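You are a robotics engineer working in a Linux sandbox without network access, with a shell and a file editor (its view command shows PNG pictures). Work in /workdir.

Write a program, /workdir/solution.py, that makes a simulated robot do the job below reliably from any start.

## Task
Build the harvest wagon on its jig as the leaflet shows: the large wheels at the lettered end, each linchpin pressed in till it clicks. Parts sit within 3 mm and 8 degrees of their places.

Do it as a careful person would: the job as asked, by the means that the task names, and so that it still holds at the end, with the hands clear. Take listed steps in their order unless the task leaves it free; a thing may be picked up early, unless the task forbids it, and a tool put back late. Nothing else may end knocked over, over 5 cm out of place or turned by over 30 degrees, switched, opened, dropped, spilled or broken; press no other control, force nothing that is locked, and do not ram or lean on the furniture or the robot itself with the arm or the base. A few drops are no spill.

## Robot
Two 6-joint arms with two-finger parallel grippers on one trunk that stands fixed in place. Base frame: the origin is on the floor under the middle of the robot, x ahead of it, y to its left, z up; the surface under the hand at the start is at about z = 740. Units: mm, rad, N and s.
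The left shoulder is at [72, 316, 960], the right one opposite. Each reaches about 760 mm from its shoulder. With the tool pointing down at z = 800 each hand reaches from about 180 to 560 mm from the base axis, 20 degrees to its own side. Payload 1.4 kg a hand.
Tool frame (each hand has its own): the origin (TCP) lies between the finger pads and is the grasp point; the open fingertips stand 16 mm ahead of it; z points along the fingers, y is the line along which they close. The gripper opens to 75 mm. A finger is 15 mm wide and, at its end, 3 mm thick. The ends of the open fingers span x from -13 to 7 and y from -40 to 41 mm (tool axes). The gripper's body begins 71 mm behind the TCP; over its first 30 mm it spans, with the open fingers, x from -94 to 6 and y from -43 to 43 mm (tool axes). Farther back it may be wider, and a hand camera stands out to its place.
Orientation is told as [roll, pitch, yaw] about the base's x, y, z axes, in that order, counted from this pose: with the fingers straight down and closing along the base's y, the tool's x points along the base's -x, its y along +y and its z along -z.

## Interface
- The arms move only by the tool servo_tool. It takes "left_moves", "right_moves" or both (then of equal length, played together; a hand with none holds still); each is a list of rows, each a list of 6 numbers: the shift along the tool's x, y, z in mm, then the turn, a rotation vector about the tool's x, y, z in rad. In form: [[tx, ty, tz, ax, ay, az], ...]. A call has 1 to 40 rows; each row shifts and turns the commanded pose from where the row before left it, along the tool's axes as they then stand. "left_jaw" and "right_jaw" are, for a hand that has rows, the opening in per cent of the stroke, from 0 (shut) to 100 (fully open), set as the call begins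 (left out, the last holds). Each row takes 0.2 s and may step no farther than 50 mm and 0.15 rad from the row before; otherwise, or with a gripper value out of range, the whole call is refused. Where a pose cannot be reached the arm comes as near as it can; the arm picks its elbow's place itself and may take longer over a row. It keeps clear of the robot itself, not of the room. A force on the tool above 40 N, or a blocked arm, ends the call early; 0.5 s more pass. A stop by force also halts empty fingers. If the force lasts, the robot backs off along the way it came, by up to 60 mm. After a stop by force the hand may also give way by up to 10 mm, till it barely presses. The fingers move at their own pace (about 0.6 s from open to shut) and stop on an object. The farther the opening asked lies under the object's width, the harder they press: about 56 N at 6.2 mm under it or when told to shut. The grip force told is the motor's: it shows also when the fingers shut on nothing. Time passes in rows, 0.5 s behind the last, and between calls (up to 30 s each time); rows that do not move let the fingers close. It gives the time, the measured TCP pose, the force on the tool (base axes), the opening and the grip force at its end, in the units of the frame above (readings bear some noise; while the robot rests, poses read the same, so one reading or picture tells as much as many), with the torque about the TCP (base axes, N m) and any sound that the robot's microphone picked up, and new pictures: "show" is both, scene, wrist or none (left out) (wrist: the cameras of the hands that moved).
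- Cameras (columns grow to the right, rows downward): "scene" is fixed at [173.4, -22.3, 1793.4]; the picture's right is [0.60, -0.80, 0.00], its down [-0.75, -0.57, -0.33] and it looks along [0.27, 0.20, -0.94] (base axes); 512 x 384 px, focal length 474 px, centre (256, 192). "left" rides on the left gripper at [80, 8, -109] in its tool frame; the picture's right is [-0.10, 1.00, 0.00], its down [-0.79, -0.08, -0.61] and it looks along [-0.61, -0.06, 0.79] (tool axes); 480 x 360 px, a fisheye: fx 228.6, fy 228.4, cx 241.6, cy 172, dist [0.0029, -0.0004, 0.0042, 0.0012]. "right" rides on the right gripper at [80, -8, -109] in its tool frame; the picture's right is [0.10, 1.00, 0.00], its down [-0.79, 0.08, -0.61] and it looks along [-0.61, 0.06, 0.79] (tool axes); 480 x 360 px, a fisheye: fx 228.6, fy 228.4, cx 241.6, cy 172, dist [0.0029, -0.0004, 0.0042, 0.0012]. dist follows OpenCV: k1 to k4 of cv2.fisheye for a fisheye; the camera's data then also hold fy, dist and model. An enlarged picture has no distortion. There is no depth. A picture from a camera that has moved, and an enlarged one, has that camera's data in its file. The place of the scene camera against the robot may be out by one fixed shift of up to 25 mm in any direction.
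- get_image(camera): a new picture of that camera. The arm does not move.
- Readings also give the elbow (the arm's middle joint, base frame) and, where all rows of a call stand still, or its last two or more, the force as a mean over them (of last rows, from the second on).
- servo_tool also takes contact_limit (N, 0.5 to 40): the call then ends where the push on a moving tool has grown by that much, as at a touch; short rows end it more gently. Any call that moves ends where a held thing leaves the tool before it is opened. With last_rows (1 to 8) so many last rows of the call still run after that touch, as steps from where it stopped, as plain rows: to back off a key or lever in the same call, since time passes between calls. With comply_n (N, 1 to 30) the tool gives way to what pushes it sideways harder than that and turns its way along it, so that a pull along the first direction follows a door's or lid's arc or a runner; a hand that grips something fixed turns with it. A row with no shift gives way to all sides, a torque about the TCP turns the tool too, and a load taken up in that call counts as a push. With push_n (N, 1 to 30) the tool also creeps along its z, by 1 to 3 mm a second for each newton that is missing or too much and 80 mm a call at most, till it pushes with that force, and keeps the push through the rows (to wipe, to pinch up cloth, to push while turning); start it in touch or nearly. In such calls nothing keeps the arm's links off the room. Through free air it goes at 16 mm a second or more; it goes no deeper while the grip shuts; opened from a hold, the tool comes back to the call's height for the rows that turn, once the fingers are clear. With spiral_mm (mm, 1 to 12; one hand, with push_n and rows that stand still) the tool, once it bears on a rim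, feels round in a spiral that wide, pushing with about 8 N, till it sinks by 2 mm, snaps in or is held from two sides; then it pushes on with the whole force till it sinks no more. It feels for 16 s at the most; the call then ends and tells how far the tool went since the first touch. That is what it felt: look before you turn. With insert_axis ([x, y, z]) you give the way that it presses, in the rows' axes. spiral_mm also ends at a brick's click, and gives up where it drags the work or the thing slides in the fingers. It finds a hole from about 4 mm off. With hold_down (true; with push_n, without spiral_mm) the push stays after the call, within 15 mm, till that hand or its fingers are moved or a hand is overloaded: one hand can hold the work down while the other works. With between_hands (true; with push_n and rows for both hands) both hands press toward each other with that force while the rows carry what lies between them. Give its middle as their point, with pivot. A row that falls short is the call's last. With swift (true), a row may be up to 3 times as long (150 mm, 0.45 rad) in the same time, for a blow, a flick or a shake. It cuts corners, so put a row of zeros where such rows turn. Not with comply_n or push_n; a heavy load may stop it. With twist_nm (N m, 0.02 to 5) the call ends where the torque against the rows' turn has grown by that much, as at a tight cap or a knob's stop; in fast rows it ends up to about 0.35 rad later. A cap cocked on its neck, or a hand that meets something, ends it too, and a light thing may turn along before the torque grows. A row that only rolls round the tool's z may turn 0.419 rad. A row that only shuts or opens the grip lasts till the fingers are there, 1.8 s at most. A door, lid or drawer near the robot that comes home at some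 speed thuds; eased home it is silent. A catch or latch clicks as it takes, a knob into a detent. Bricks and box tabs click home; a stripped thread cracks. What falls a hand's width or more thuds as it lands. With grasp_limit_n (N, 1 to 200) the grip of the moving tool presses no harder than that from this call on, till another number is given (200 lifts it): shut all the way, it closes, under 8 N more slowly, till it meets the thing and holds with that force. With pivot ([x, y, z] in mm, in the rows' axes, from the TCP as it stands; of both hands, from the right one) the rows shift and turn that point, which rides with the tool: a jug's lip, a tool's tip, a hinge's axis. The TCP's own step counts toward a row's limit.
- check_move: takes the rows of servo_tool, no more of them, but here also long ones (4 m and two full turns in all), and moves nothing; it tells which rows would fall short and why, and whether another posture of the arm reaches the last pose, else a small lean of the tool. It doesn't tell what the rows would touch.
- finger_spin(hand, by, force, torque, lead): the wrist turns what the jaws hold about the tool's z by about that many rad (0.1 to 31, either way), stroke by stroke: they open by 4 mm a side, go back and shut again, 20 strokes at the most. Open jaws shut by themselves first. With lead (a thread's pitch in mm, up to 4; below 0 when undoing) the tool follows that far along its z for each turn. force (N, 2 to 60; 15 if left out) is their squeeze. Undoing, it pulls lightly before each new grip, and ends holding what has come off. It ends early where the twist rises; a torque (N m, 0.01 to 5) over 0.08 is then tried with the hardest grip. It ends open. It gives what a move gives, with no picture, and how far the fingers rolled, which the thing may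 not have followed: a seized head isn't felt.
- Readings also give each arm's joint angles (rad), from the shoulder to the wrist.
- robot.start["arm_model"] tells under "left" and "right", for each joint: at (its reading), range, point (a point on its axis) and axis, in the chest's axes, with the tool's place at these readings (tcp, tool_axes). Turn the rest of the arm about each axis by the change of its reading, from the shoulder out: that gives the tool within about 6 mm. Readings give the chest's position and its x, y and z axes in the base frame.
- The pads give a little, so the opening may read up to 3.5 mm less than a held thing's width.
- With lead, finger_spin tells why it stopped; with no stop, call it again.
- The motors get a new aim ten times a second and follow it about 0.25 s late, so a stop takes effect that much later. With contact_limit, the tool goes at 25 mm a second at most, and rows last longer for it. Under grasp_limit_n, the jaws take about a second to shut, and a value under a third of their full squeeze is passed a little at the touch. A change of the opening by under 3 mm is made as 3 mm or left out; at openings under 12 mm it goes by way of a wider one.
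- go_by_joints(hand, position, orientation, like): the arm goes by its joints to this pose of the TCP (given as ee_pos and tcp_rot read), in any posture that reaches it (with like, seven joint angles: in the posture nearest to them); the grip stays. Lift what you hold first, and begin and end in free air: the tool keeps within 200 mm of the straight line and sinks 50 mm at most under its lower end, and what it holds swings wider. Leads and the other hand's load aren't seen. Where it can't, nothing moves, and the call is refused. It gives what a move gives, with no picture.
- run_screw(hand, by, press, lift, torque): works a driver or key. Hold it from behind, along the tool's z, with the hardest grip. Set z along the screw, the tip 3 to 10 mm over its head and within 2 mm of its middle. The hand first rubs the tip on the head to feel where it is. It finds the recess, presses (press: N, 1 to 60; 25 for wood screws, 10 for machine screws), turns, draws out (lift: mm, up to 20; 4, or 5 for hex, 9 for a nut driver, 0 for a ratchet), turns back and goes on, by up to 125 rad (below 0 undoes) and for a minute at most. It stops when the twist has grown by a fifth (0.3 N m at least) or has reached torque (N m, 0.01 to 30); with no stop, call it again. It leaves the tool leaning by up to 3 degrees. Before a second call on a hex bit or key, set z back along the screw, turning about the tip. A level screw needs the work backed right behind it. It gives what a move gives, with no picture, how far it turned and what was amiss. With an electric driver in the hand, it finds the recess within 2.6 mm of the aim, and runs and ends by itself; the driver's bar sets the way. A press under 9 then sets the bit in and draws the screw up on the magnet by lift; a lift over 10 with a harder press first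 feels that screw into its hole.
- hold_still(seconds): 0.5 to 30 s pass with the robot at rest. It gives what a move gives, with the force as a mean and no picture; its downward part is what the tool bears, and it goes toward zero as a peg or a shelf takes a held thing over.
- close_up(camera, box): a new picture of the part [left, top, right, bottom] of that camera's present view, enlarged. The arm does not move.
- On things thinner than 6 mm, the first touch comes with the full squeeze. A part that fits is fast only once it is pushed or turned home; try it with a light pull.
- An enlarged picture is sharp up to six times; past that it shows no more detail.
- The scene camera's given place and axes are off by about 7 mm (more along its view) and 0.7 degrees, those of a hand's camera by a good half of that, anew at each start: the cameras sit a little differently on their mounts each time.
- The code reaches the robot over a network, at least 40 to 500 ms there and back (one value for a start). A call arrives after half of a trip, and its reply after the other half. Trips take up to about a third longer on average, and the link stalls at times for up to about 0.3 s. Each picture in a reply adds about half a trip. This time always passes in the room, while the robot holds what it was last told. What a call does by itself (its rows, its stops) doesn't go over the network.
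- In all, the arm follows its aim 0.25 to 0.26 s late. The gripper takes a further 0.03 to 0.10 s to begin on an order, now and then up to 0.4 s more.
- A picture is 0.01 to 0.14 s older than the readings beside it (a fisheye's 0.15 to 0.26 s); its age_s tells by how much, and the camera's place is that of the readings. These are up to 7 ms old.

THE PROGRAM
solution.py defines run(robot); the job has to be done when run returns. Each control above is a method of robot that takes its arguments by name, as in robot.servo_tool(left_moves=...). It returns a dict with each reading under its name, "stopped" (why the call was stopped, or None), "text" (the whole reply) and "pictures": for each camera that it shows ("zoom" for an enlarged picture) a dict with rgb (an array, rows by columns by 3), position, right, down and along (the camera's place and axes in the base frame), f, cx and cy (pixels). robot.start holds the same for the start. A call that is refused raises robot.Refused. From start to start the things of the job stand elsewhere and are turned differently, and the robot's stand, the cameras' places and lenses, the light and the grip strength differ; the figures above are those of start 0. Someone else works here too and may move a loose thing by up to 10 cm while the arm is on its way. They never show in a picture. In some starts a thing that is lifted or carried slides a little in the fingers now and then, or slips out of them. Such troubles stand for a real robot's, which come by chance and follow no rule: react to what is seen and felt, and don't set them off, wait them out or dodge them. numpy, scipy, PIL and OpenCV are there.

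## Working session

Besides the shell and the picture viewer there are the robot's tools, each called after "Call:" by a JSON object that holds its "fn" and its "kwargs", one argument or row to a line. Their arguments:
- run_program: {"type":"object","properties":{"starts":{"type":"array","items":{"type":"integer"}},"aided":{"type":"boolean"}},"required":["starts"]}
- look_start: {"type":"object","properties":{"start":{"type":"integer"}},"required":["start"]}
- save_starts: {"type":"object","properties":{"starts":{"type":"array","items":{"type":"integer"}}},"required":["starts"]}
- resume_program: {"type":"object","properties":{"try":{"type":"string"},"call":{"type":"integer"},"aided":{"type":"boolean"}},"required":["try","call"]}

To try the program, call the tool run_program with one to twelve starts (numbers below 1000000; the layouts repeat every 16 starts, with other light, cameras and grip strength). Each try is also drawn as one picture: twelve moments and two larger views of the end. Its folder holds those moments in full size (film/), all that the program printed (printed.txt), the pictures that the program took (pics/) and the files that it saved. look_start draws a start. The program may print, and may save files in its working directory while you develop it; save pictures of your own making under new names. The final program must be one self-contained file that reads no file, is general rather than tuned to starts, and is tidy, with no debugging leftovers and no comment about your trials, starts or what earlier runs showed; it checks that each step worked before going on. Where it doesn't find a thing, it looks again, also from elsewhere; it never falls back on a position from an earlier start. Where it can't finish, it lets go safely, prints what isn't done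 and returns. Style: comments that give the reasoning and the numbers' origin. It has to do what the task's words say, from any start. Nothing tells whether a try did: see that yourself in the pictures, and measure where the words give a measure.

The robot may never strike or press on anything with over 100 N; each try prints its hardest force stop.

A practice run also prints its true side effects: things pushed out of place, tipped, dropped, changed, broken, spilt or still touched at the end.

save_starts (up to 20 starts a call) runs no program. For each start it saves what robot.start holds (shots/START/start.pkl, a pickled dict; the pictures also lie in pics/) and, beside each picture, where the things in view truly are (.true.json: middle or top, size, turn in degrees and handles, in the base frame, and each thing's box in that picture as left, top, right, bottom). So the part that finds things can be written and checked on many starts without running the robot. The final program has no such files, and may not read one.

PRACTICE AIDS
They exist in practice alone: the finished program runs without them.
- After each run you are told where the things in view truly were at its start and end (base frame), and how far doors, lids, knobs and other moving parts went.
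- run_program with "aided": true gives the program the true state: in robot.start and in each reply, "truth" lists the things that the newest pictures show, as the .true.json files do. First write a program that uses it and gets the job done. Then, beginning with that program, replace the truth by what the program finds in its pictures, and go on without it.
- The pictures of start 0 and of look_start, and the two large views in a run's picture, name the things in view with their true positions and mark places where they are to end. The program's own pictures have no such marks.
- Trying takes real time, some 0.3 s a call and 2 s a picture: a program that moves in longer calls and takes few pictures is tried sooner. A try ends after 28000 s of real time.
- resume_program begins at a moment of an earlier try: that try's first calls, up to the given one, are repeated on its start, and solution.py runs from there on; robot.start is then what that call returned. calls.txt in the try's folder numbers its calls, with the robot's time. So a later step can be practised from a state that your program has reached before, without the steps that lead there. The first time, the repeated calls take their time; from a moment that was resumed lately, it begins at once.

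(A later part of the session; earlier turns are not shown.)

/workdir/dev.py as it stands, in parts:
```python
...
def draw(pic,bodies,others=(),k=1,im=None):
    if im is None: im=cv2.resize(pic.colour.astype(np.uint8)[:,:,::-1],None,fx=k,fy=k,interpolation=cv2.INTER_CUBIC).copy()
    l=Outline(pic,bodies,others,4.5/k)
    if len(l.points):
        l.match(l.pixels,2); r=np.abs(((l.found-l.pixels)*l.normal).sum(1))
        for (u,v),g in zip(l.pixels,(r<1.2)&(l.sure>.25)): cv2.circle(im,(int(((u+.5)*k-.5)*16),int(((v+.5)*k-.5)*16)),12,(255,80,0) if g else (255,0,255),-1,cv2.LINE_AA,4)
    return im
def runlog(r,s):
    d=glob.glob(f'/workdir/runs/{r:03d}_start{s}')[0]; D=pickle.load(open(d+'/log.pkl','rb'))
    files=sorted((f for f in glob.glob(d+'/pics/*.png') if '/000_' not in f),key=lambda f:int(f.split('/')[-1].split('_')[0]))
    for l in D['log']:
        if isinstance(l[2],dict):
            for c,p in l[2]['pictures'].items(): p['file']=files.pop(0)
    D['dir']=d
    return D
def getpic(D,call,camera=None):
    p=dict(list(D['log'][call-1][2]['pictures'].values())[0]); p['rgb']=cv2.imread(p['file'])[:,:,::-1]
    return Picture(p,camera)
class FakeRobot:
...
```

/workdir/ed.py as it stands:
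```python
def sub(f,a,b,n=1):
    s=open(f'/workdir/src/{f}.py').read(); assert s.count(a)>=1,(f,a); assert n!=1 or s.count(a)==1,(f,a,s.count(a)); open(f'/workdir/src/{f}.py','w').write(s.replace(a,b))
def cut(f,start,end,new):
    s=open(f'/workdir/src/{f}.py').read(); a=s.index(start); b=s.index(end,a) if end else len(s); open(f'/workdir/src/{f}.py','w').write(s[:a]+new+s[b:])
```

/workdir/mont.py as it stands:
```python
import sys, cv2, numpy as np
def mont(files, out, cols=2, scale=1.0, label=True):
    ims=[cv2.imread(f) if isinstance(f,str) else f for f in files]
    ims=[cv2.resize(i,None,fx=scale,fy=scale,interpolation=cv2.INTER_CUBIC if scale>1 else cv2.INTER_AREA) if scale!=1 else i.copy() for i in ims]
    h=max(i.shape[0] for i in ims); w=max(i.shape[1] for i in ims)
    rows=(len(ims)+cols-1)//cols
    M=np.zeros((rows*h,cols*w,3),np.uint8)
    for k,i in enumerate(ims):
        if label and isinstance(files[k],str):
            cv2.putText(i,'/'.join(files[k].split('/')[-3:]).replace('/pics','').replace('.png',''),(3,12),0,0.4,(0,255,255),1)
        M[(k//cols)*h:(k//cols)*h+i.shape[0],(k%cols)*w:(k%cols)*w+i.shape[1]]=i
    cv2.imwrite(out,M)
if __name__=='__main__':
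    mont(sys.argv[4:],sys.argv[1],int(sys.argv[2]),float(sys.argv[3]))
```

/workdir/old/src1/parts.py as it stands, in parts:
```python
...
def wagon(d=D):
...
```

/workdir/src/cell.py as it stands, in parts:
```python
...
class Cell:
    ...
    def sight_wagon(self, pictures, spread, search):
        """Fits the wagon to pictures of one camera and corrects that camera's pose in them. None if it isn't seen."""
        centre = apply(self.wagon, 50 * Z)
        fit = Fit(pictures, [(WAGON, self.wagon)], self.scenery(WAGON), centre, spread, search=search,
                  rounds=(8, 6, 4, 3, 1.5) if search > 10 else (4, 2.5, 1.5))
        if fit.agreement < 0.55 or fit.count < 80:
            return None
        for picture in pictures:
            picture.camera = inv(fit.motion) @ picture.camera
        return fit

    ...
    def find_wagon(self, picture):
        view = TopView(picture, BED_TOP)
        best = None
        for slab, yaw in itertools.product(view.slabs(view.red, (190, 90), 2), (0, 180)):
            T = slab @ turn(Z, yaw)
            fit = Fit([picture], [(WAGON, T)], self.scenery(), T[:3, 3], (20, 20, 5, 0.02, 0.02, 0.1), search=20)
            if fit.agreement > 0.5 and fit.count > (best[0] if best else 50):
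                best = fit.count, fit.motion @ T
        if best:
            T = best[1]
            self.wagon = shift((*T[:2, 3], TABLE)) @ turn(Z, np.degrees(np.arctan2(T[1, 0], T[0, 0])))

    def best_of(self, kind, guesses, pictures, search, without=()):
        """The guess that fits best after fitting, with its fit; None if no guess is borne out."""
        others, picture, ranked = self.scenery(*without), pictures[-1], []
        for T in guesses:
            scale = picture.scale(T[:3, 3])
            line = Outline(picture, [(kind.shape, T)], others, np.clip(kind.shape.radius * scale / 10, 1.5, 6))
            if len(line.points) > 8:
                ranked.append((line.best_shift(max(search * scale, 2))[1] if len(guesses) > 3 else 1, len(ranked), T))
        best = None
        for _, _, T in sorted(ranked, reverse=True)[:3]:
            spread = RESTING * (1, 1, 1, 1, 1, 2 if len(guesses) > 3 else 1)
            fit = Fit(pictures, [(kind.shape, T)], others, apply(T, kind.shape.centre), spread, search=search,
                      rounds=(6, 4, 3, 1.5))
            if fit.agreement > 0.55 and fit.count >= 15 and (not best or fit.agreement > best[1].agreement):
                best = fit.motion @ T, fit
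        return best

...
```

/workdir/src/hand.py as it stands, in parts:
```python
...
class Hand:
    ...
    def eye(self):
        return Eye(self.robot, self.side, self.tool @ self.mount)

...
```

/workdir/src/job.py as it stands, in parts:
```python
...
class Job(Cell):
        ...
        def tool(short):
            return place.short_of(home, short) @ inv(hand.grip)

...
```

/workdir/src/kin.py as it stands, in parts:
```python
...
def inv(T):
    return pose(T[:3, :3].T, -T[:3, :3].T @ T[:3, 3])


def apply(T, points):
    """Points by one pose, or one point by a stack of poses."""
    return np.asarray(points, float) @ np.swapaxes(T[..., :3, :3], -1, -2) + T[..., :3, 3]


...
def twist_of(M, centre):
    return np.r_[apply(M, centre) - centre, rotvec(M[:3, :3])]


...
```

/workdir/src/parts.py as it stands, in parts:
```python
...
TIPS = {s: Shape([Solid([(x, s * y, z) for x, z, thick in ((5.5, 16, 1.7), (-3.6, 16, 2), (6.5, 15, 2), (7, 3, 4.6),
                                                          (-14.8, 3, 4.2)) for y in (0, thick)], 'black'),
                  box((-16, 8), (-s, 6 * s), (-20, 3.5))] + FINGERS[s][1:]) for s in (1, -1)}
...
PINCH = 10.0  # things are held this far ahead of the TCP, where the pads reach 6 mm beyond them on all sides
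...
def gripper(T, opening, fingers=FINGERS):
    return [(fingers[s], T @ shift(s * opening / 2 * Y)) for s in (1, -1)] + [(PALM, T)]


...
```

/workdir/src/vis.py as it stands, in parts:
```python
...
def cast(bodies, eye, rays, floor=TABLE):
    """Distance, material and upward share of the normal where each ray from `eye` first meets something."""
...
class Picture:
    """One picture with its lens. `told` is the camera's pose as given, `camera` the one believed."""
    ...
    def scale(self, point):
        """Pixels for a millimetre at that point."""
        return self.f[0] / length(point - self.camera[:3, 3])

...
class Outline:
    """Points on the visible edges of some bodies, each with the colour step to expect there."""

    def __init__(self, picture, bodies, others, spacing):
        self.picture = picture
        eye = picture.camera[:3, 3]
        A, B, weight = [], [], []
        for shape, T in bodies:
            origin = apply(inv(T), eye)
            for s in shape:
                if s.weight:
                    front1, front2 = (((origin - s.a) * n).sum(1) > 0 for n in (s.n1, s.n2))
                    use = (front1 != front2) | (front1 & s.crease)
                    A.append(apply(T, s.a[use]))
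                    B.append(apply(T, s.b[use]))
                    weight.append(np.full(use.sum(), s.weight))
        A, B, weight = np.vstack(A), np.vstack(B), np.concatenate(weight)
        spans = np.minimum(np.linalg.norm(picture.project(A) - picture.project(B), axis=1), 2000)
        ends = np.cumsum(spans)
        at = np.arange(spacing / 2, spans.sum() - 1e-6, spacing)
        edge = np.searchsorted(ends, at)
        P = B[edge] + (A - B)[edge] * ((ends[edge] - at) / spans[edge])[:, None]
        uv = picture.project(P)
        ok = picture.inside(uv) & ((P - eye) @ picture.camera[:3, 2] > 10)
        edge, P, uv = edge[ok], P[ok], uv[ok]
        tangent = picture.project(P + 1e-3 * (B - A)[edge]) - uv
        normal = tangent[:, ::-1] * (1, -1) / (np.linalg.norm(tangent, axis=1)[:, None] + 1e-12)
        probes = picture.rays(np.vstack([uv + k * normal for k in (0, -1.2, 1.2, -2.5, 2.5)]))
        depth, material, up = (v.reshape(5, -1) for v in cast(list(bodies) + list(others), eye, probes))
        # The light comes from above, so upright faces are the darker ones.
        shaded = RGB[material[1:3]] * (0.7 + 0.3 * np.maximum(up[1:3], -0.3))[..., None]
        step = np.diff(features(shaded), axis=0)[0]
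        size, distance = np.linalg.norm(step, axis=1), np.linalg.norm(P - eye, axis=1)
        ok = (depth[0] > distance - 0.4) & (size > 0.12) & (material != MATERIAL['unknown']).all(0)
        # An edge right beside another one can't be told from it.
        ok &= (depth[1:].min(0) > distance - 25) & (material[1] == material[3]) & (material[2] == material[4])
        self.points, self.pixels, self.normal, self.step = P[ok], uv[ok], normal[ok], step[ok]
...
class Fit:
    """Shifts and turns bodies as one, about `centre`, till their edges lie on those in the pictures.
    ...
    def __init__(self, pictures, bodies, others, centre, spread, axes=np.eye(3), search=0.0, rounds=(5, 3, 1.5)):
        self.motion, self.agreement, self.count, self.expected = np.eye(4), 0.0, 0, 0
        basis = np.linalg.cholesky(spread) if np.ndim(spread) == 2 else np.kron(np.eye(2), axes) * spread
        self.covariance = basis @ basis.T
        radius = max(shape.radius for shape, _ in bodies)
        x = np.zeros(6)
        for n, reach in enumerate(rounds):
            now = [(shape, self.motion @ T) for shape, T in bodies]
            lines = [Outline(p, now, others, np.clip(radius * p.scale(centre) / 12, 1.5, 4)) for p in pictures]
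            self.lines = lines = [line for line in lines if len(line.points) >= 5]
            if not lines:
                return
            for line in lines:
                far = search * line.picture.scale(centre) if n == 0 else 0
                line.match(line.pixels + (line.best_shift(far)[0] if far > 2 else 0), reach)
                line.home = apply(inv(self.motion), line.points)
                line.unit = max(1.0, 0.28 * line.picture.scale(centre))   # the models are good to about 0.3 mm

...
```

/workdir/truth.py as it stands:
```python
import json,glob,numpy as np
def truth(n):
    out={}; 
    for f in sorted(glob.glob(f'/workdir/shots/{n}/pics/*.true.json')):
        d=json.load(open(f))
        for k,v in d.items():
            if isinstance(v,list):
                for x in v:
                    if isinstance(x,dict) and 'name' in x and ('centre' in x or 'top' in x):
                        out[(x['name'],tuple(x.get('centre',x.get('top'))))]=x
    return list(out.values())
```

View /workdir/v/c.png

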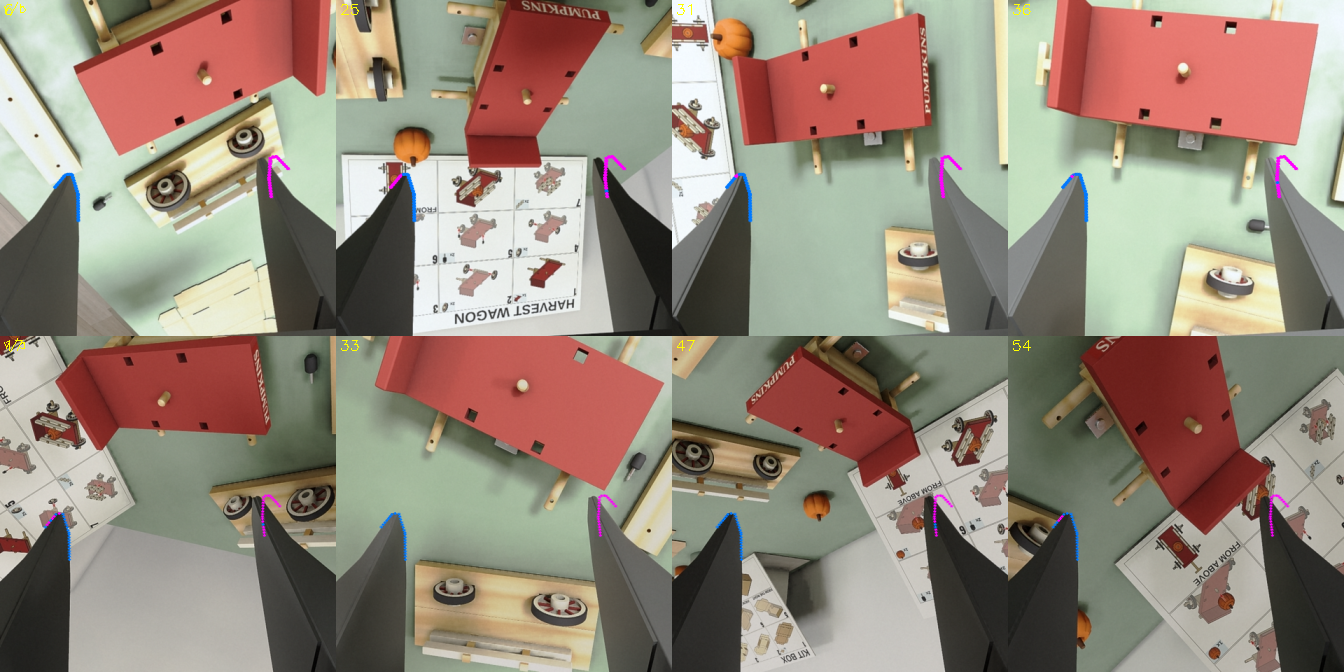

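```bash
cd /workdir; python3 - <<'E'
from ed import *
sub('vis','''            lines = [Outline(p, now, others, np.clip(radius * p.scale(centre) / 12, 1.5, 4)) for p in pictures]
''','''            lines = [Outline(p, body, now[:i] + now[i + 1:] + others, np.clip(radius * p.scale(centre) / 12, 1.5, 4))
                     for p in pictures for i, body in enumerate(now)]
''')
cut('vis','    """Points on the visible edges of some bodies','        spans = np.minimum','''    """Points on the visible edges of a body, each with the colour step to expect there."""

    def __init__(self, picture, body, others, spacing):
        self.picture = picture
        eye, (shape, T) = picture.camera[:3, 3], body
        origin = apply(inv(T), eye)
        A, B, weight = [], [], []
        for s in shape:
            if s.weight:
                front1, front2 = (((origin - s.a) * n).sum(1) > 0 for n in (s.n1, s.n2))
                use = (front1 != front2) | (front1 & s.crease)
                A.append(apply(T, s.a[use]))
                B.append(apply(T, s.b[use]))
                weight.append(np.full(use.sum(), s.weight))
        A, B, weight = np.vstack(A), np.vstack(B), np.concatenate(weight)
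''')
sub('vis',"cast(list(bodies) + list(others), eye, probes)","cast([body] + others, eye, probes)")
sub('cell',"Outline(picture, [(kind.shape, T)], others,","Outline(picture, (kind.shape, T), others,")
sub('cell',"fit.agreement < 0.55 or fit.count < 80","fit.agreement < 0.55 or fit.count < 50")
sub('cell',"T[:3, 3], (20, 20, 5, 0.02, 0.02, 0.1), search=20)","T[:3, 3], (20, 20, 20, 0.04, 0.04, 0.1), search=20)")
E
sed -i 's/l=Outline(pic,bodies,others,4.5\/k)/l=Outline(pic,bodies[0],list(others),4.5\/k)/' dev.py
cat > t11.py <<'E'
from dev import *
from truth import truth
# fingertips again
for s in (21,24,17,31):
    D=runlog(23,s); c=Job(FakeRobot(s)); out=[]
    for h in c.hands:
        calls=sorted({m[0] for m in D['marks'] if m[1]=='TIPS' and D['log'][m[0]-1][1]['camera']==h.side})[:4]
        if not calls: continue
        h.opening=75; pics=[getpic(D,k,h.seat) for k in calls]
        f=Fit(pics, gripper(np.eye(4),75,TIPS)[:2], [], PINCH * Z, (4, 4, 4, 0.003, 0.003, 0.003),search=8, rounds=(8, 5, 3, 2)); out.append((round(f.agreement,2),twist_of(f.motion,PINCH*Z)[:3]))
    print(s,out)
for n in range(16):
    c=Job(FakeRobot(n)); out=[]
    for name in ('scene','left','right'):
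        c.wagon=None; h=c.hands[name=='right']
        c.find_wagon(Picture(c.robot.start['pictures'][name],None if name=='scene' else h.tool@h.mount))
        out.append('-' if c.wagon is None else f'{c.wagon[:2,3].round()} {np.degrees(np.arctan2(c.wagon[1,0],c.wagon[0,0])):.0f}')
    print(n,out)
E
python3 t11.py
```

```text
21 [(np.float64(0.89), array([-8.13, -4.62,  5.3 ]))]
24 [(np.float64(0.79), array([-6.47, -6.12,  3.25]))]
17 [(np.float64(0.88), array([-1.4 , -2.09, -0.62])), (np.float64(0.85), array([ 3.87,  2.1 , -6.75]))]
31 [(np.float64(0.89), array([-3.78,  3.95,  9.1 ])), (np.float64(0.7), array([ 1.83,  2.3 , -1.9 ]))]
0 ['[491. 170.] -0', '-', '-']
1 ['[491. 218.] 1', '-', '-']
2 ['[437. 174.] 0', '[422. 175.] -1', '-']
3 ['[473. 187.] -1', '-', '-']
4 ['[499. 283.] 0', '[467. 259.] -1', '-']
5 ['[531. 180.] 0', '-', '-']
6 ['[434. -40.] 0', '[430. -13.] 0', '[436.  -9.] 0']
7 ['[496. 210.] 0', '-', '-']
8 ['[553. 295.] 1', '-', '-']
9 ['[491.  70.] 0', '[446.  68.] -2', '[489.  58.] -2']
10 ['[462. 124.] -0', '-', '-']
11 ['[530. 145.] 0', '[534. 174.] 2', '-']
12 ['[442.  -5.] -0', '[437. -41.] 1', '[430. -36.] -1']
13 ['[425.  70.] 0', '[425.  63.] -3', '-']
14 ['[581. 181.] 1', '-', '[562. 100.] 6']
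15 ['[414. 181.] 1', '[437. 162.] 1', '-']
```

```bash
cd /workdir/src && ls -la && wc -l *.py
```

```text
total 104
drwxr-xr-x 2 agent agent  4096 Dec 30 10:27 .
drwxr-xr-x 9 agent agent  4096 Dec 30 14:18 ..
-rw-r--r-- 1 agent agent 13152 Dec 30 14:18 cell.py
-rw-r--r-- 1 agent agent 11491 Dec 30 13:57 hand.py
-rw-r--r-- 1 agent agent 12445 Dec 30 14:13 job.py
-rw-r--r-- 1 agent agent  5660 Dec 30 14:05 kin.py
-rw-r--r-- 1 agent agent  9363 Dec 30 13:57 parts.py
-rw-r--r-- 1 agent agent 13160 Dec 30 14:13 plan.py
-rw-r--r-- 1 agent agent 15826 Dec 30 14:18 vis.py
  239 cell.py
  230 hand.py
  268 job.py
  151 kin.py
  156 parts.py
  250 plan.py
  292 vis.py
 1586 total
```

```bash
cd /workdir/src && cat kin.py vis.py
```

```text
"""Builds the harvest wagon on its jig, in the leaflet's order: large wheels, their linchpins, small wheels, their
linchpins, pumpkin, stake sides.

The wagon fixes the world frame. Every part is a small solid model whose edges are fitted to the pictures, and the
fits of the wagon calibrate both arms. Grasps and paths are planned against these models; the last millimetres are
steered by the hand's camera, and each step is checked by eye, by touch or by ear. Units: mm, rad, N.
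"""
import functools
import itertools

import cv2
import numpy as np
from scipy.sparse.csgraph import dijkstra
from scipy.spatial import ConvexHull
from scipy.spatial.distance import cdist
from scipy.spatial.transform import Rotation


# ---------------------------------------------------------------------------------------------------- geometry

X, Y, Z = np.eye(3)
QUARTER = np.pi / 2
TABLE = 740.0                       # the table's top; the calibration takes up any difference
DOWN = np.diag([-1.0, 1.0, -1.0])   # the tool's axes at roll = pitch = yaw = 0


class Trouble(Exception):
    """A step did not go as planned; the caller looks again and tries anew."""


def length(v):
    return float(np.sqrt(np.dot(v, v)))


def unit(v):
    return np.asarray(v, float) / length(v)


def rot(v):
    angle = length(v)
    K = np.array([[0, -v[2], v[1]], [v[2], 0, -v[0]], [-v[1], v[0], 0]])
    if angle < 1e-9:
        return np.eye(3) + K
    return np.eye(3) + np.sin(angle) / angle * K + (1 - np.cos(angle)) / angle ** 2 * K @ K


def rotvec(R):
    return Rotation.from_matrix(R).as_rotvec()


def pose(R=np.eye(3), at=(0, 0, 0)):
    T = np.eye(4)
    T[:3, :3], T[:3, 3] = R, at
    return T


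def shift(by):
    return pose(at=by)


def turn(axis, degrees):
    return pose(rot(axis * np.radians(degrees)))


def inv(T):
    return pose(T[:3, :3].T, -T[:3, :3].T @ T[:3, 3])


def apply(T, points):
    """Points by one pose, or one point by a stack of poses."""
    return np.asarray(points, float) @ np.swapaxes(T[..., :3, :3], -1, -2) + T[..., :3, 3]


def motion(twist, centre):
    """The rigid motion that shifts `centre` by twist[:3] and turns about it by twist[3:]."""
    R = rot(twist[3:])
    return pose(R, centre + twist[:3] - R @ centre)


def twist_of(M, centre):
    return np.r_[apply(M, centre) - centre, rotvec(M[:3, :3])]


def between(A, B, mm, rad):
    """Poses on the straight way from A (left out) to B, at most mm and rad apart."""
    twist = twist_of(B @ inv(A), A[:3, 3])
    n = int(np.ceil(max(length(twist[:3]) / mm, length(twist[3:]) / rad, 1e-6)))
    return [motion(twist * (i + 1) / n, A[:3, 3]) @ A for i in range(n)]


def swing(a, b):
    """The shortest rotation that takes direction a to direction b."""
    axis = np.cross(a, b)
    return rot(axis / (length(axis) + 1e-12) * np.arctan2(length(axis), np.dot(a, b)))


# -------------------------------------------------------------------------------------------------- kinematics
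# Link lengths and ranges are those of robot.start["arm_model"]. Its third joint is fixed and left out here.

SHOULDER = {'left': np.array([60.0, 300.0, 960.0]), 'right': np.array([60.0, -300.0, 960.0])}
SENSE = {'left': np.array([-1, 1, 1, 1, -1, -1.0]), 'right': np.ones(6)}
UPPER_ARM, FOREARM, WRIST_LINK = 264.0, np.array([245.0, 0, 60]), 74.0
WRIST = np.array([44.0, 0, 166.3])  # from the wrist's centre to the TCP, in the tool's axes
# The ranges stop short of a straight elbow and of the wrist's two singular ends.
LOWEST = np.array([-1.9, -1.45, 0.42, -1.536, 0.25, -2.059])
HIGHEST = np.array([1.9, 2.0, 3.0, 1.536, 2.89, 2.059])


def chain(side, q):
    """A point on each joint's axis, the axes, and the tool's pose."""
    s = SENSE[side]
    R = rot(Z * q[0] * s[0])
    points, axes = [SHOULDER[side]], [Z * s[0]]
    for link, angle in (((20, 0, 0), q[1]), (UPPER_ARM * Z, q[2] - QUARTER), (FOREARM, q[3] - QUARTER)):
        points.append(points[-1] + R @ link)
        axes.append(R[:, 1])
        R = R @ rot(Y * angle)
    points += 2 * [points[-1] - WRIST_LINK * R[:, 2]]
    axes.append(-R[:, 0] * s[4])
    R = R @ rot(-X * s[4] * (q[4] - QUARTER))
    axes.append(-R[:, 2] * s[5])
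    R = R @ rot(-Z * s[5] * q[5]) @ DOWN
    return np.array(points), np.array(axes), pose(R, points[-1] + R @ WRIST)


def forward(side, q):
    return chain(side, q)[2]


def backward(side, T):
    """Joint angles (elbow up) for one pose or a stack of them; out of reach, the elbow comes out straight."""
    s = SENSE[side]
    x, y, z = np.moveaxis(T[..., :3, 3] - T[..., :3, :3] @ WRIST - SHOULDER[side], -1, 0)
    heading = np.arctan2(y, x)
    N, cos, sin = T[..., :3, :3] @ DOWN, np.cos(heading)[..., None], np.sin(heading)[..., None]
    ahead, across = cos * N[..., 0, :] + sin * N[..., 1, :], cos * N[..., 1, :] - sin * N[..., 0, :]
    pitch = np.arctan2(ahead[..., 2], N[..., 2, 2])
    roll = -np.arcsin(np.clip(across[..., 2], -1, 1))
    spin = np.arctan2(across[..., 0], across[..., 1])
    r, h = np.hypot(x, y) - 20 + WRIST_LINK * np.sin(pitch), z + WRIST_LINK * np.cos(pitch)
    fore = length(FOREARM)
    bend = np.arccos(np.clip((r * r + h * h - UPPER_ARM ** 2 - fore ** 2) / (2 * UPPER_ARM * fore), -1, 1))
    lift = np.arctan2(r, h) - np.arctan2(fore * np.sin(bend), UPPER_ARM + fore * np.cos(bend))
    elbow = bend + np.arctan2(FOREARM[2], FOREARM[0])
    flex = (pitch - lift - elbow + 2 * np.pi) % (2 * np.pi) - np.pi
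    return np.stack([heading * s[0], lift, elbow, flex, QUARTER - roll * s[4], -spin * s[5]], -1)


def room(q):
    """How far the joints are from the nearest end of their ranges."""
    return np.minimum(q - LOWEST, HIGHEST - q).min(-1)


# ------------------------------------------------------------------------------------------------ solid models

# The materials' colours in white light, as the cameras show them. No edge is sought beside 'unknown'.
COLOURS = dict(table=(150, 170, 145), red=(195, 62, 58), wood=(232, 195, 142), black=(56, 54, 58),
               white=(232, 226, 210), steel=(135, 133, 130), orange=(235, 125, 30), stem=(70, 42, 30),
               socket=(60, 16, 15), bore=(85, 55, 28), unknown=(150, 170, 145))
MATERIAL = {name: i for i, name in enumerate(COLOURS)}
RGB = np.array(list(COLOURS.values()), np.float32)
FAR = 30.0  # gaps wider than this are all the same to the planner


class Solid:
    """A convex lump: its planes serve for hiding and for distances, its edges for matching."""

    def __init__(self, points, material='unknown', weight=1.0):
        hull = ConvexHull(points)
        eq = hull.equations
        self.material, self.weight = MATERIAL[material], weight * (material != 'unknown')
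        self.planes = eq[np.unique(np.round(eq, 4), axis=0, return_index=True)[1]]
        self.triangles, self.corners = hull.points[hull.simplices], hull.points[hull.vertices]
        self.centre = self.corners.mean(0)
        self.radius = np.linalg.norm(self.corners - self.centre, axis=1).max()
        face, k = np.nonzero(hull.neighbors > np.arange(len(eq))[:, None])
        n1, n2 = eq[face, :3], eq[hull.neighbors[face, k], :3]
        bend = (n1 * n2).sum(1)
        real = bend < 0.99999
        self.a, self.b = (hull.points[hull.simplices[face, (k + i) % 3]][real] for i in (1, 2))
        self.n1, self.n2, self.crease = n1[real], n2[real], bend[real] < 0.8

    def skin(self, spacing):
        """Points all over the surface, about `spacing` apart, the corners among them."""
        points = [self.corners]
        for a, b, c in self.triangles:
            n = int(max(length(b - a), length(c - a), length(c - b)) / spacing * 1.5) + 1
            i, j = np.triu_indices(n + 1)
            points.append(a + np.outer(i, b - a) / n + np.outer(n - j, c - a) / n)
        points = np.vstack(points)
        return points[np.unique(np.round(points / spacing), axis=0, return_index=True)[1]]


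class Shape(list):
    """Solids that move as one, with a ball round them all. A body is a (shape, pose) pair."""

    def __init__(self, solids):
        super().__init__(solids)
        corners = np.vstack([s.corners for s in solids])
        self.centre = (corners.min(0) + corners.max(0)) / 2
        self.radius = np.linalg.norm(corners - self.centre, axis=1).max()


def box(x, y, z, *look):
    return Solid(list(itertools.product(x, y, z)), *look)


def lathe(profile, *look, place=np.eye(4), sides=32):
    """A turned shape about z from (height, radius) pairs; the polygon straddles the circle."""
    t = (np.arange(sides) + 0.5) * 2 * np.pi / sides
    ring = np.c_[np.cos(t), np.sin(t), 0 * t] * 2 / (1 + np.cos(np.pi / sides))
    return Solid(apply(place, np.vstack([ring * r + Z * h for h, r in profile])), *look)


def gap(balls, bodies):
    """The least distance between balls (rows of x, y, z, radius) and bodies; below zero they overlap."""
    least = FAR
    for shape, T in bodies:
        offset = balls[:, :3] - apply(T, shape.centre)
        near = balls[np.einsum('ij,ij->i', offset, offset) < (shape.radius + max(least, 0) + balls[:, 3]) ** 2]
        if not len(near):
            continue
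        points = apply(inv(T), near[:, :3])
        for solid in shape:
            offset = points - solid.centre
            i = np.einsum('ij,ij->i', offset, offset) < (solid.radius + max(least, 0) + near[:, 3]) ** 2
            if i.any():
                outside = (points[i] @ solid.planes[:, :3].T + solid.planes[:, 3]).max(1)
                least = min(least, (outside - near[i, 3]).min())
    return least


def carried(T, balls):
    return np.c_[apply(T, balls[:, :3]), balls[:, 3]]


def cast(bodies, eye, rays, floor=TABLE):
    """Distance, material and upward share of the normal where each ray from `eye` first meets something."""
    depth = np.where(rays[:, 2] < -1e-3, (floor - eye[2]) / np.minimum(rays[:, 2], -1e-3), 1e5)
    material, up = np.zeros(len(rays), int), np.ones(len(rays))

    def grazing(ball, origin, directions):
        v = ball.centre - origin
        return np.nonzero(v @ v - np.maximum(directions @ v, 0) ** 2 < ball.radius ** 2)[0]

    for shape, T in bodies:
        origin, directions = apply(inv(T), eye), rays @ T[:3, :3]
        if not len(grazing(shape, origin, directions)):
            continue
        for s in shape:
            near = grazing(s, origin, directions)
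            if not len(near):
                continue
            slope = directions[near] @ s.planes[:, :3].T
            t = -(s.planes[:, :3] @ origin + s.planes[:, 3]) / np.where(np.abs(slope) < 1e-9, 1e-9, slope)
            entries = np.where(slope < 0, t, -1e9)
            face, entry = entries.argmax(1), entries.max(1)
            hit = (entry < np.where(slope < 0, 1e9, t).min(1)) & (entry > 0) & (entry < depth[near])
            i = near[hit]
            depth[i], material[i], up[i] = entry[hit], s.material, s.planes[face[hit], :3] @ T[2, :3]
    return depth, material, up


# ---------------------------------------------------------------------------------- fitting models to pictures

def features(rgb):
    """Log brightness and two log colour ratios: exposure and colour cast only shift them."""
    r, g, b = np.moveaxis(np.log(rgb.astype(np.float32) + 14), -1, 0)
    return np.stack([0.17 * (r + g + b), 1.8 * (r - g), 0.9 * (g - b)], -1)


class Picture:
    """One picture with its lens. `told` is the camera's pose as given, `camera` the one believed."""

    def __init__(self, data, camera=None):
        self.colour = np.ascontiguousarray(data['rgb'], np.float32)
        self.size = np.array(self.colour.shape[1::-1])
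        self.f = np.array([data['f'], data.get('fy', data['f'])])
        self.c = np.array([data['cx'], data['cy']]) - 0.5   # array indices count from the first pixel's middle
        self.fisheye = data.get('model') == 'fisheye'
        if self.fisheye:
            self.angle = np.linspace(0, 2.0, 400)
            self.bent = self.angle * np.polyval(np.r_[data['dist'][::-1], 1], self.angle ** 2)
        axes = Rotation.from_matrix(np.array([data['right'], data['down'], data['along']]).T).as_matrix()
        self.told = pose(axes, data['position'])
        self.camera = self.told if camera is None else camera

    def project(self, points):
        p = (np.atleast_2d(points) - self.camera[:3, 3]) @ self.camera[:3, :3]
        if self.fisheye:
            r = np.hypot(p[:, 0], p[:, 1]) + 1e-9
            scale = np.interp(np.arctan2(r, p[:, 2]), self.angle, self.bent) / r
        else:
            scale = 1 / np.maximum(p[:, 2], 1.0)
        return self.c + self.f * p[:, :2] * scale[:, None]

    def rays(self, pixels):
        m = (np.atleast_2d(pixels) - self.c) / self.f
        r = np.hypot(m[:, 0], m[:, 1]) + 1e-9
        t = np.interp(r, self.bent, self.angle) if self.fisheye else np.arctan(r)
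        return np.c_[m * (np.sin(t) / r)[:, None], np.cos(t)] @ self.camera[:3, :3].T

    def scale(self, point):
        """Pixels for a millimetre at that point."""
        return self.f[0] / length(point - self.camera[:3, 3])

    def inside(self, pixels, margin=3):
        ok = ((pixels >= margin) & (pixels < self.size - margin)).all(-1)
        if self.fisheye:  # the lens's circle of light fades out at about one focal length from the middle
            ok &= np.linalg.norm(pixels - self.c, axis=-1) < self.f[0]
        return ok

    def sample(self, pixels, image=None):
        pixels = np.asarray(pixels, np.float32)
        return cv2.remap(self.colour if image is None else image, pixels[..., 0], pixels[..., 1], cv2.INTER_LINEAR,
                         borderMode=cv2.BORDER_REPLICATE)


def likeness(found, expected):
    """0 to 1: how well a colour step in a picture agrees with the expected one, in kind and in size."""
    dot = np.maximum((found * expected).sum(-1), 0)
    size = (expected ** 2).sum(-1)
    return np.tanh(2.2 * dot / size) * dot ** 2 / (size * (found ** 2).sum(-1) + 1e-6)


class Outline:
    """Points on the visible edges of a body, each with the colour step to expect there."""

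    def __init__(self, picture, body, others, spacing):
        self.picture = picture
        eye, (shape, T) = picture.camera[:3, 3], body
        origin = apply(inv(T), eye)
        A, B, weight = [], [], []
        for s in shape:
            if s.weight:
                front1, front2 = (((origin - s.a) * n).sum(1) > 0 for n in (s.n1, s.n2))
                use = (front1 != front2) | (front1 & s.crease)
                A.append(apply(T, s.a[use]))
                B.append(apply(T, s.b[use]))
                weight.append(np.full(use.sum(), s.weight))
        A, B, weight = np.vstack(A), np.vstack(B), np.concatenate(weight)
        spans = np.minimum(np.linalg.norm(picture.project(A) - picture.project(B), axis=1), 2000)
        ends = np.cumsum(spans)
        at = np.arange(spacing / 2, spans.sum() - 1e-6, spacing)
        edge = np.searchsorted(ends, at)
        P = B[edge] + (A - B)[edge] * ((ends[edge] - at) / spans[edge])[:, None]
        uv = picture.project(P)
        ok = picture.inside(uv) & ((P - eye) @ picture.camera[:3, 2] > 10)
        edge, P, uv = edge[ok], P[ok], uv[ok]
        tangent = picture.project(P + 1e-3 * (B - A)[edge]) - uv
        normal = tangent[:, ::-1] * (1, -1) / (np.linalg.norm(tangent, axis=1)[:, None] + 1e-12)
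        probes = picture.rays(np.vstack([uv + k * normal for k in (0, -1.2, 1.2, -2.5, 2.5)]))
        depth, material, up = (v.reshape(5, -1) for v in cast([body] + others, eye, probes))
        # The light comes from above, so upright faces are the darker ones.
        shaded = RGB[material[1:3]] * (0.7 + 0.3 * np.maximum(up[1:3], -0.3))[..., None]
        step = np.diff(features(shaded), axis=0)[0]
        size, distance = np.linalg.norm(step, axis=1), np.linalg.norm(P - eye, axis=1)
        ok = (depth[0] > distance - 0.4) & (size > 0.12) & (material != MATERIAL['unknown']).all(0)
        # An edge right beside another one can't be told from it.
        ok &= (depth[1:].min(0) > distance - 25) & (material[1] == material[3]) & (material[2] == material[4])
        self.points, self.pixels, self.normal, self.step = P[ok], uv[ok], normal[ok], step[ok]
        self.weight = (weight[edge] * np.where(material[1] == material[2], 0.3, 1) * np.minimum(size / 0.4, 1))[ok]

    def best_shift(self, reach):
        """The shift of the whole outline, within `reach` pixels, that agrees best; and how well it does."""
        grain = max(1.0, reach / 12)
        image = self.picture.colour if grain < 1.5 else cv2.GaussianBlur(self.picture.colour, (0, 0), 0.6 * grain)
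        k = np.arange(-int(reach / grain), int(reach / grain) + 1) * grain
        shifts = np.stack(np.meshgrid(k, k), -1).reshape(-1, 2)
        i = np.arange(0, len(self.pixels), len(self.pixels) // 150 + 1)
        at, across = self.pixels[i, None] + shifts, self.normal[i, None] * (0.8 + 0.7 * grain)
        found = features(self.picture.sample(at + across, image)) - features(self.picture.sample(at - across, image))
        score = self.weight[i] @ (likeness(found, self.step[i, None]) * self.picture.inside(at))
        best = np.argmax(score * (1 - 0.1 * (shifts ** 2).sum(1) / reach ** 2))
        return shifts[best], score[best] / self.weight[i].sum()

    def match(self, pixels, reach):
        """Seeks each point's edge along its normal: where it lies (`found`) and how `sure` that is."""
        s = np.arange(-reach - 3, reach + 3.1, 0.5)
        line = pixels[:, None] + s[:, None] * self.normal[:, None]
        along = self.normal[:, None, ::-1] * (1, -1)
        rgb = sum(self.picture.sample(line + k * along) for k in (-1.2, 0, 1.2)) / 3
        F = features(rgb)
        mid = np.arange(6, len(s) - 6)
        like = likeness(F[:, mid + 3] - F[:, mid - 3], self.step[:, None])
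        sharp = np.maximum(((F[:, mid + 1] - F[:, mid - 1]) * self.step[:, None]).sum(-1), 0)
        sharp /= sharp.max(1, initial=1e-6)[:, None]
        best = np.argmax(like * (0.6 + 0.4 * sharp) * (1 - 0.35 * (s[mid] / (reach + 0.5)) ** 2), 1)
        rows = np.arange(len(pixels))
        # Ratios lean toward the darker side, so the edge itself is placed by the plain colours.
        window = rgb[rows[:, None], mid[best][:, None] + np.arange(-6, 7)]
        slope = ((window[:, 2:] - window[:, :-2]) * (window[:, 10] - window[:, 2])[:, None]).sum(-1)
        slope = np.maximum(slope[:, 1:-1] - 0.4 * np.maximum(slope[:, 2:9].max(1), 0)[:, None], 0) + 1e-9
        place = s[mid[best]] + 0.5 * (slope @ np.arange(-4, 5)) / slope.sum(1)
        self.found = pixels + place[:, None] * self.normal
        self.sure = like[rows, best] * self.picture.inside(pixels)


class Fit:
    """Shifts and turns bodies as one, about `centre`, till their edges lie on those in the pictures.

    spread: how far off they may be, three shifts and three turns along `axes`, or an earlier fit's covariance.
    search: how far to look for them (mm). Gives `motion`, its `covariance`, the `agreement` (the share of the outline that was found) and `count`
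    (how many points of it).
    """

    def __init__(self, pictures, bodies, others, centre, spread, axes=np.eye(3), search=0.0, rounds=(5, 3, 1.5)):
        self.motion, self.agreement, self.count, self.expected = np.eye(4), 0.0, 0, 0
        basis = np.linalg.cholesky(spread) if np.ndim(spread) == 2 else np.kron(np.eye(2), axes) * spread
        self.covariance = basis @ basis.T
        radius = max(shape.radius for shape, _ in bodies)
        x = np.zeros(6)
        for n, reach in enumerate(rounds):
            now = [(shape, self.motion @ T) for shape, T in bodies]
            lines = [Outline(p, body, now[:i] + now[i + 1:] + others, np.clip(radius * p.scale(centre) / 12, 1.5, 4))
                     for p in pictures for i, body in enumerate(now)]
            self.lines = lines = [line for line in lines if len(line.points) >= 5]
            if not lines:
                return
            for line in lines:
                far = search * line.picture.scale(centre) if n == 0 else 0
                line.match(line.pixels + (line.best_shift(far)[0] if far > 2 else 0), reach)
                line.home = apply(inv(self.motion), line.points)
                line.unit = max(1.0, 0.28 * line.picture.scale(centre))   # the models are good to about 0.3 mm

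            def misses(x):
                M = motion(basis @ x, centre)
                return np.concatenate([((line.picture.project(apply(M, line.home)) - line.found) * line.normal).sum(1)
                                       / line.unit for line in lines])

            weight, sure = (np.concatenate([getattr(line, k) for line in lines]) for k in ('weight', 'sure'))
            r = misses(x)
            for soft in (max(4 * reach, np.abs(r).mean() * 2), reach, 0.5 * reach, max(0.25 * reach, 0.5)):
                J = np.array([misses(x + d) - r for d in 1e-3 * np.eye(6)]).T * 1e3
                # Neighbouring points err alike, so each counts as if it were good to 1.5 px only.
                w = weight * sure * (sure > 0.15) / (1 + (r / soft) ** 2) ** 2 / 1.5 ** 2
                normal = J.T @ (J * w[:, None]) + np.eye(6)
                x -= np.linalg.solve(normal, J.T @ (w * r) + x)
                r = misses(x)
            self.motion = motion(basis @ x, centre)
        good = (np.abs(r) < 1.2) & (sure > 0.25)
        self.agreement, self.count, self.expected = weight @ good / weight.sum(), int(good.sum()), len(good)
        self.covariance = basis @ np.linalg.inv(normal) @ basis.T
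```

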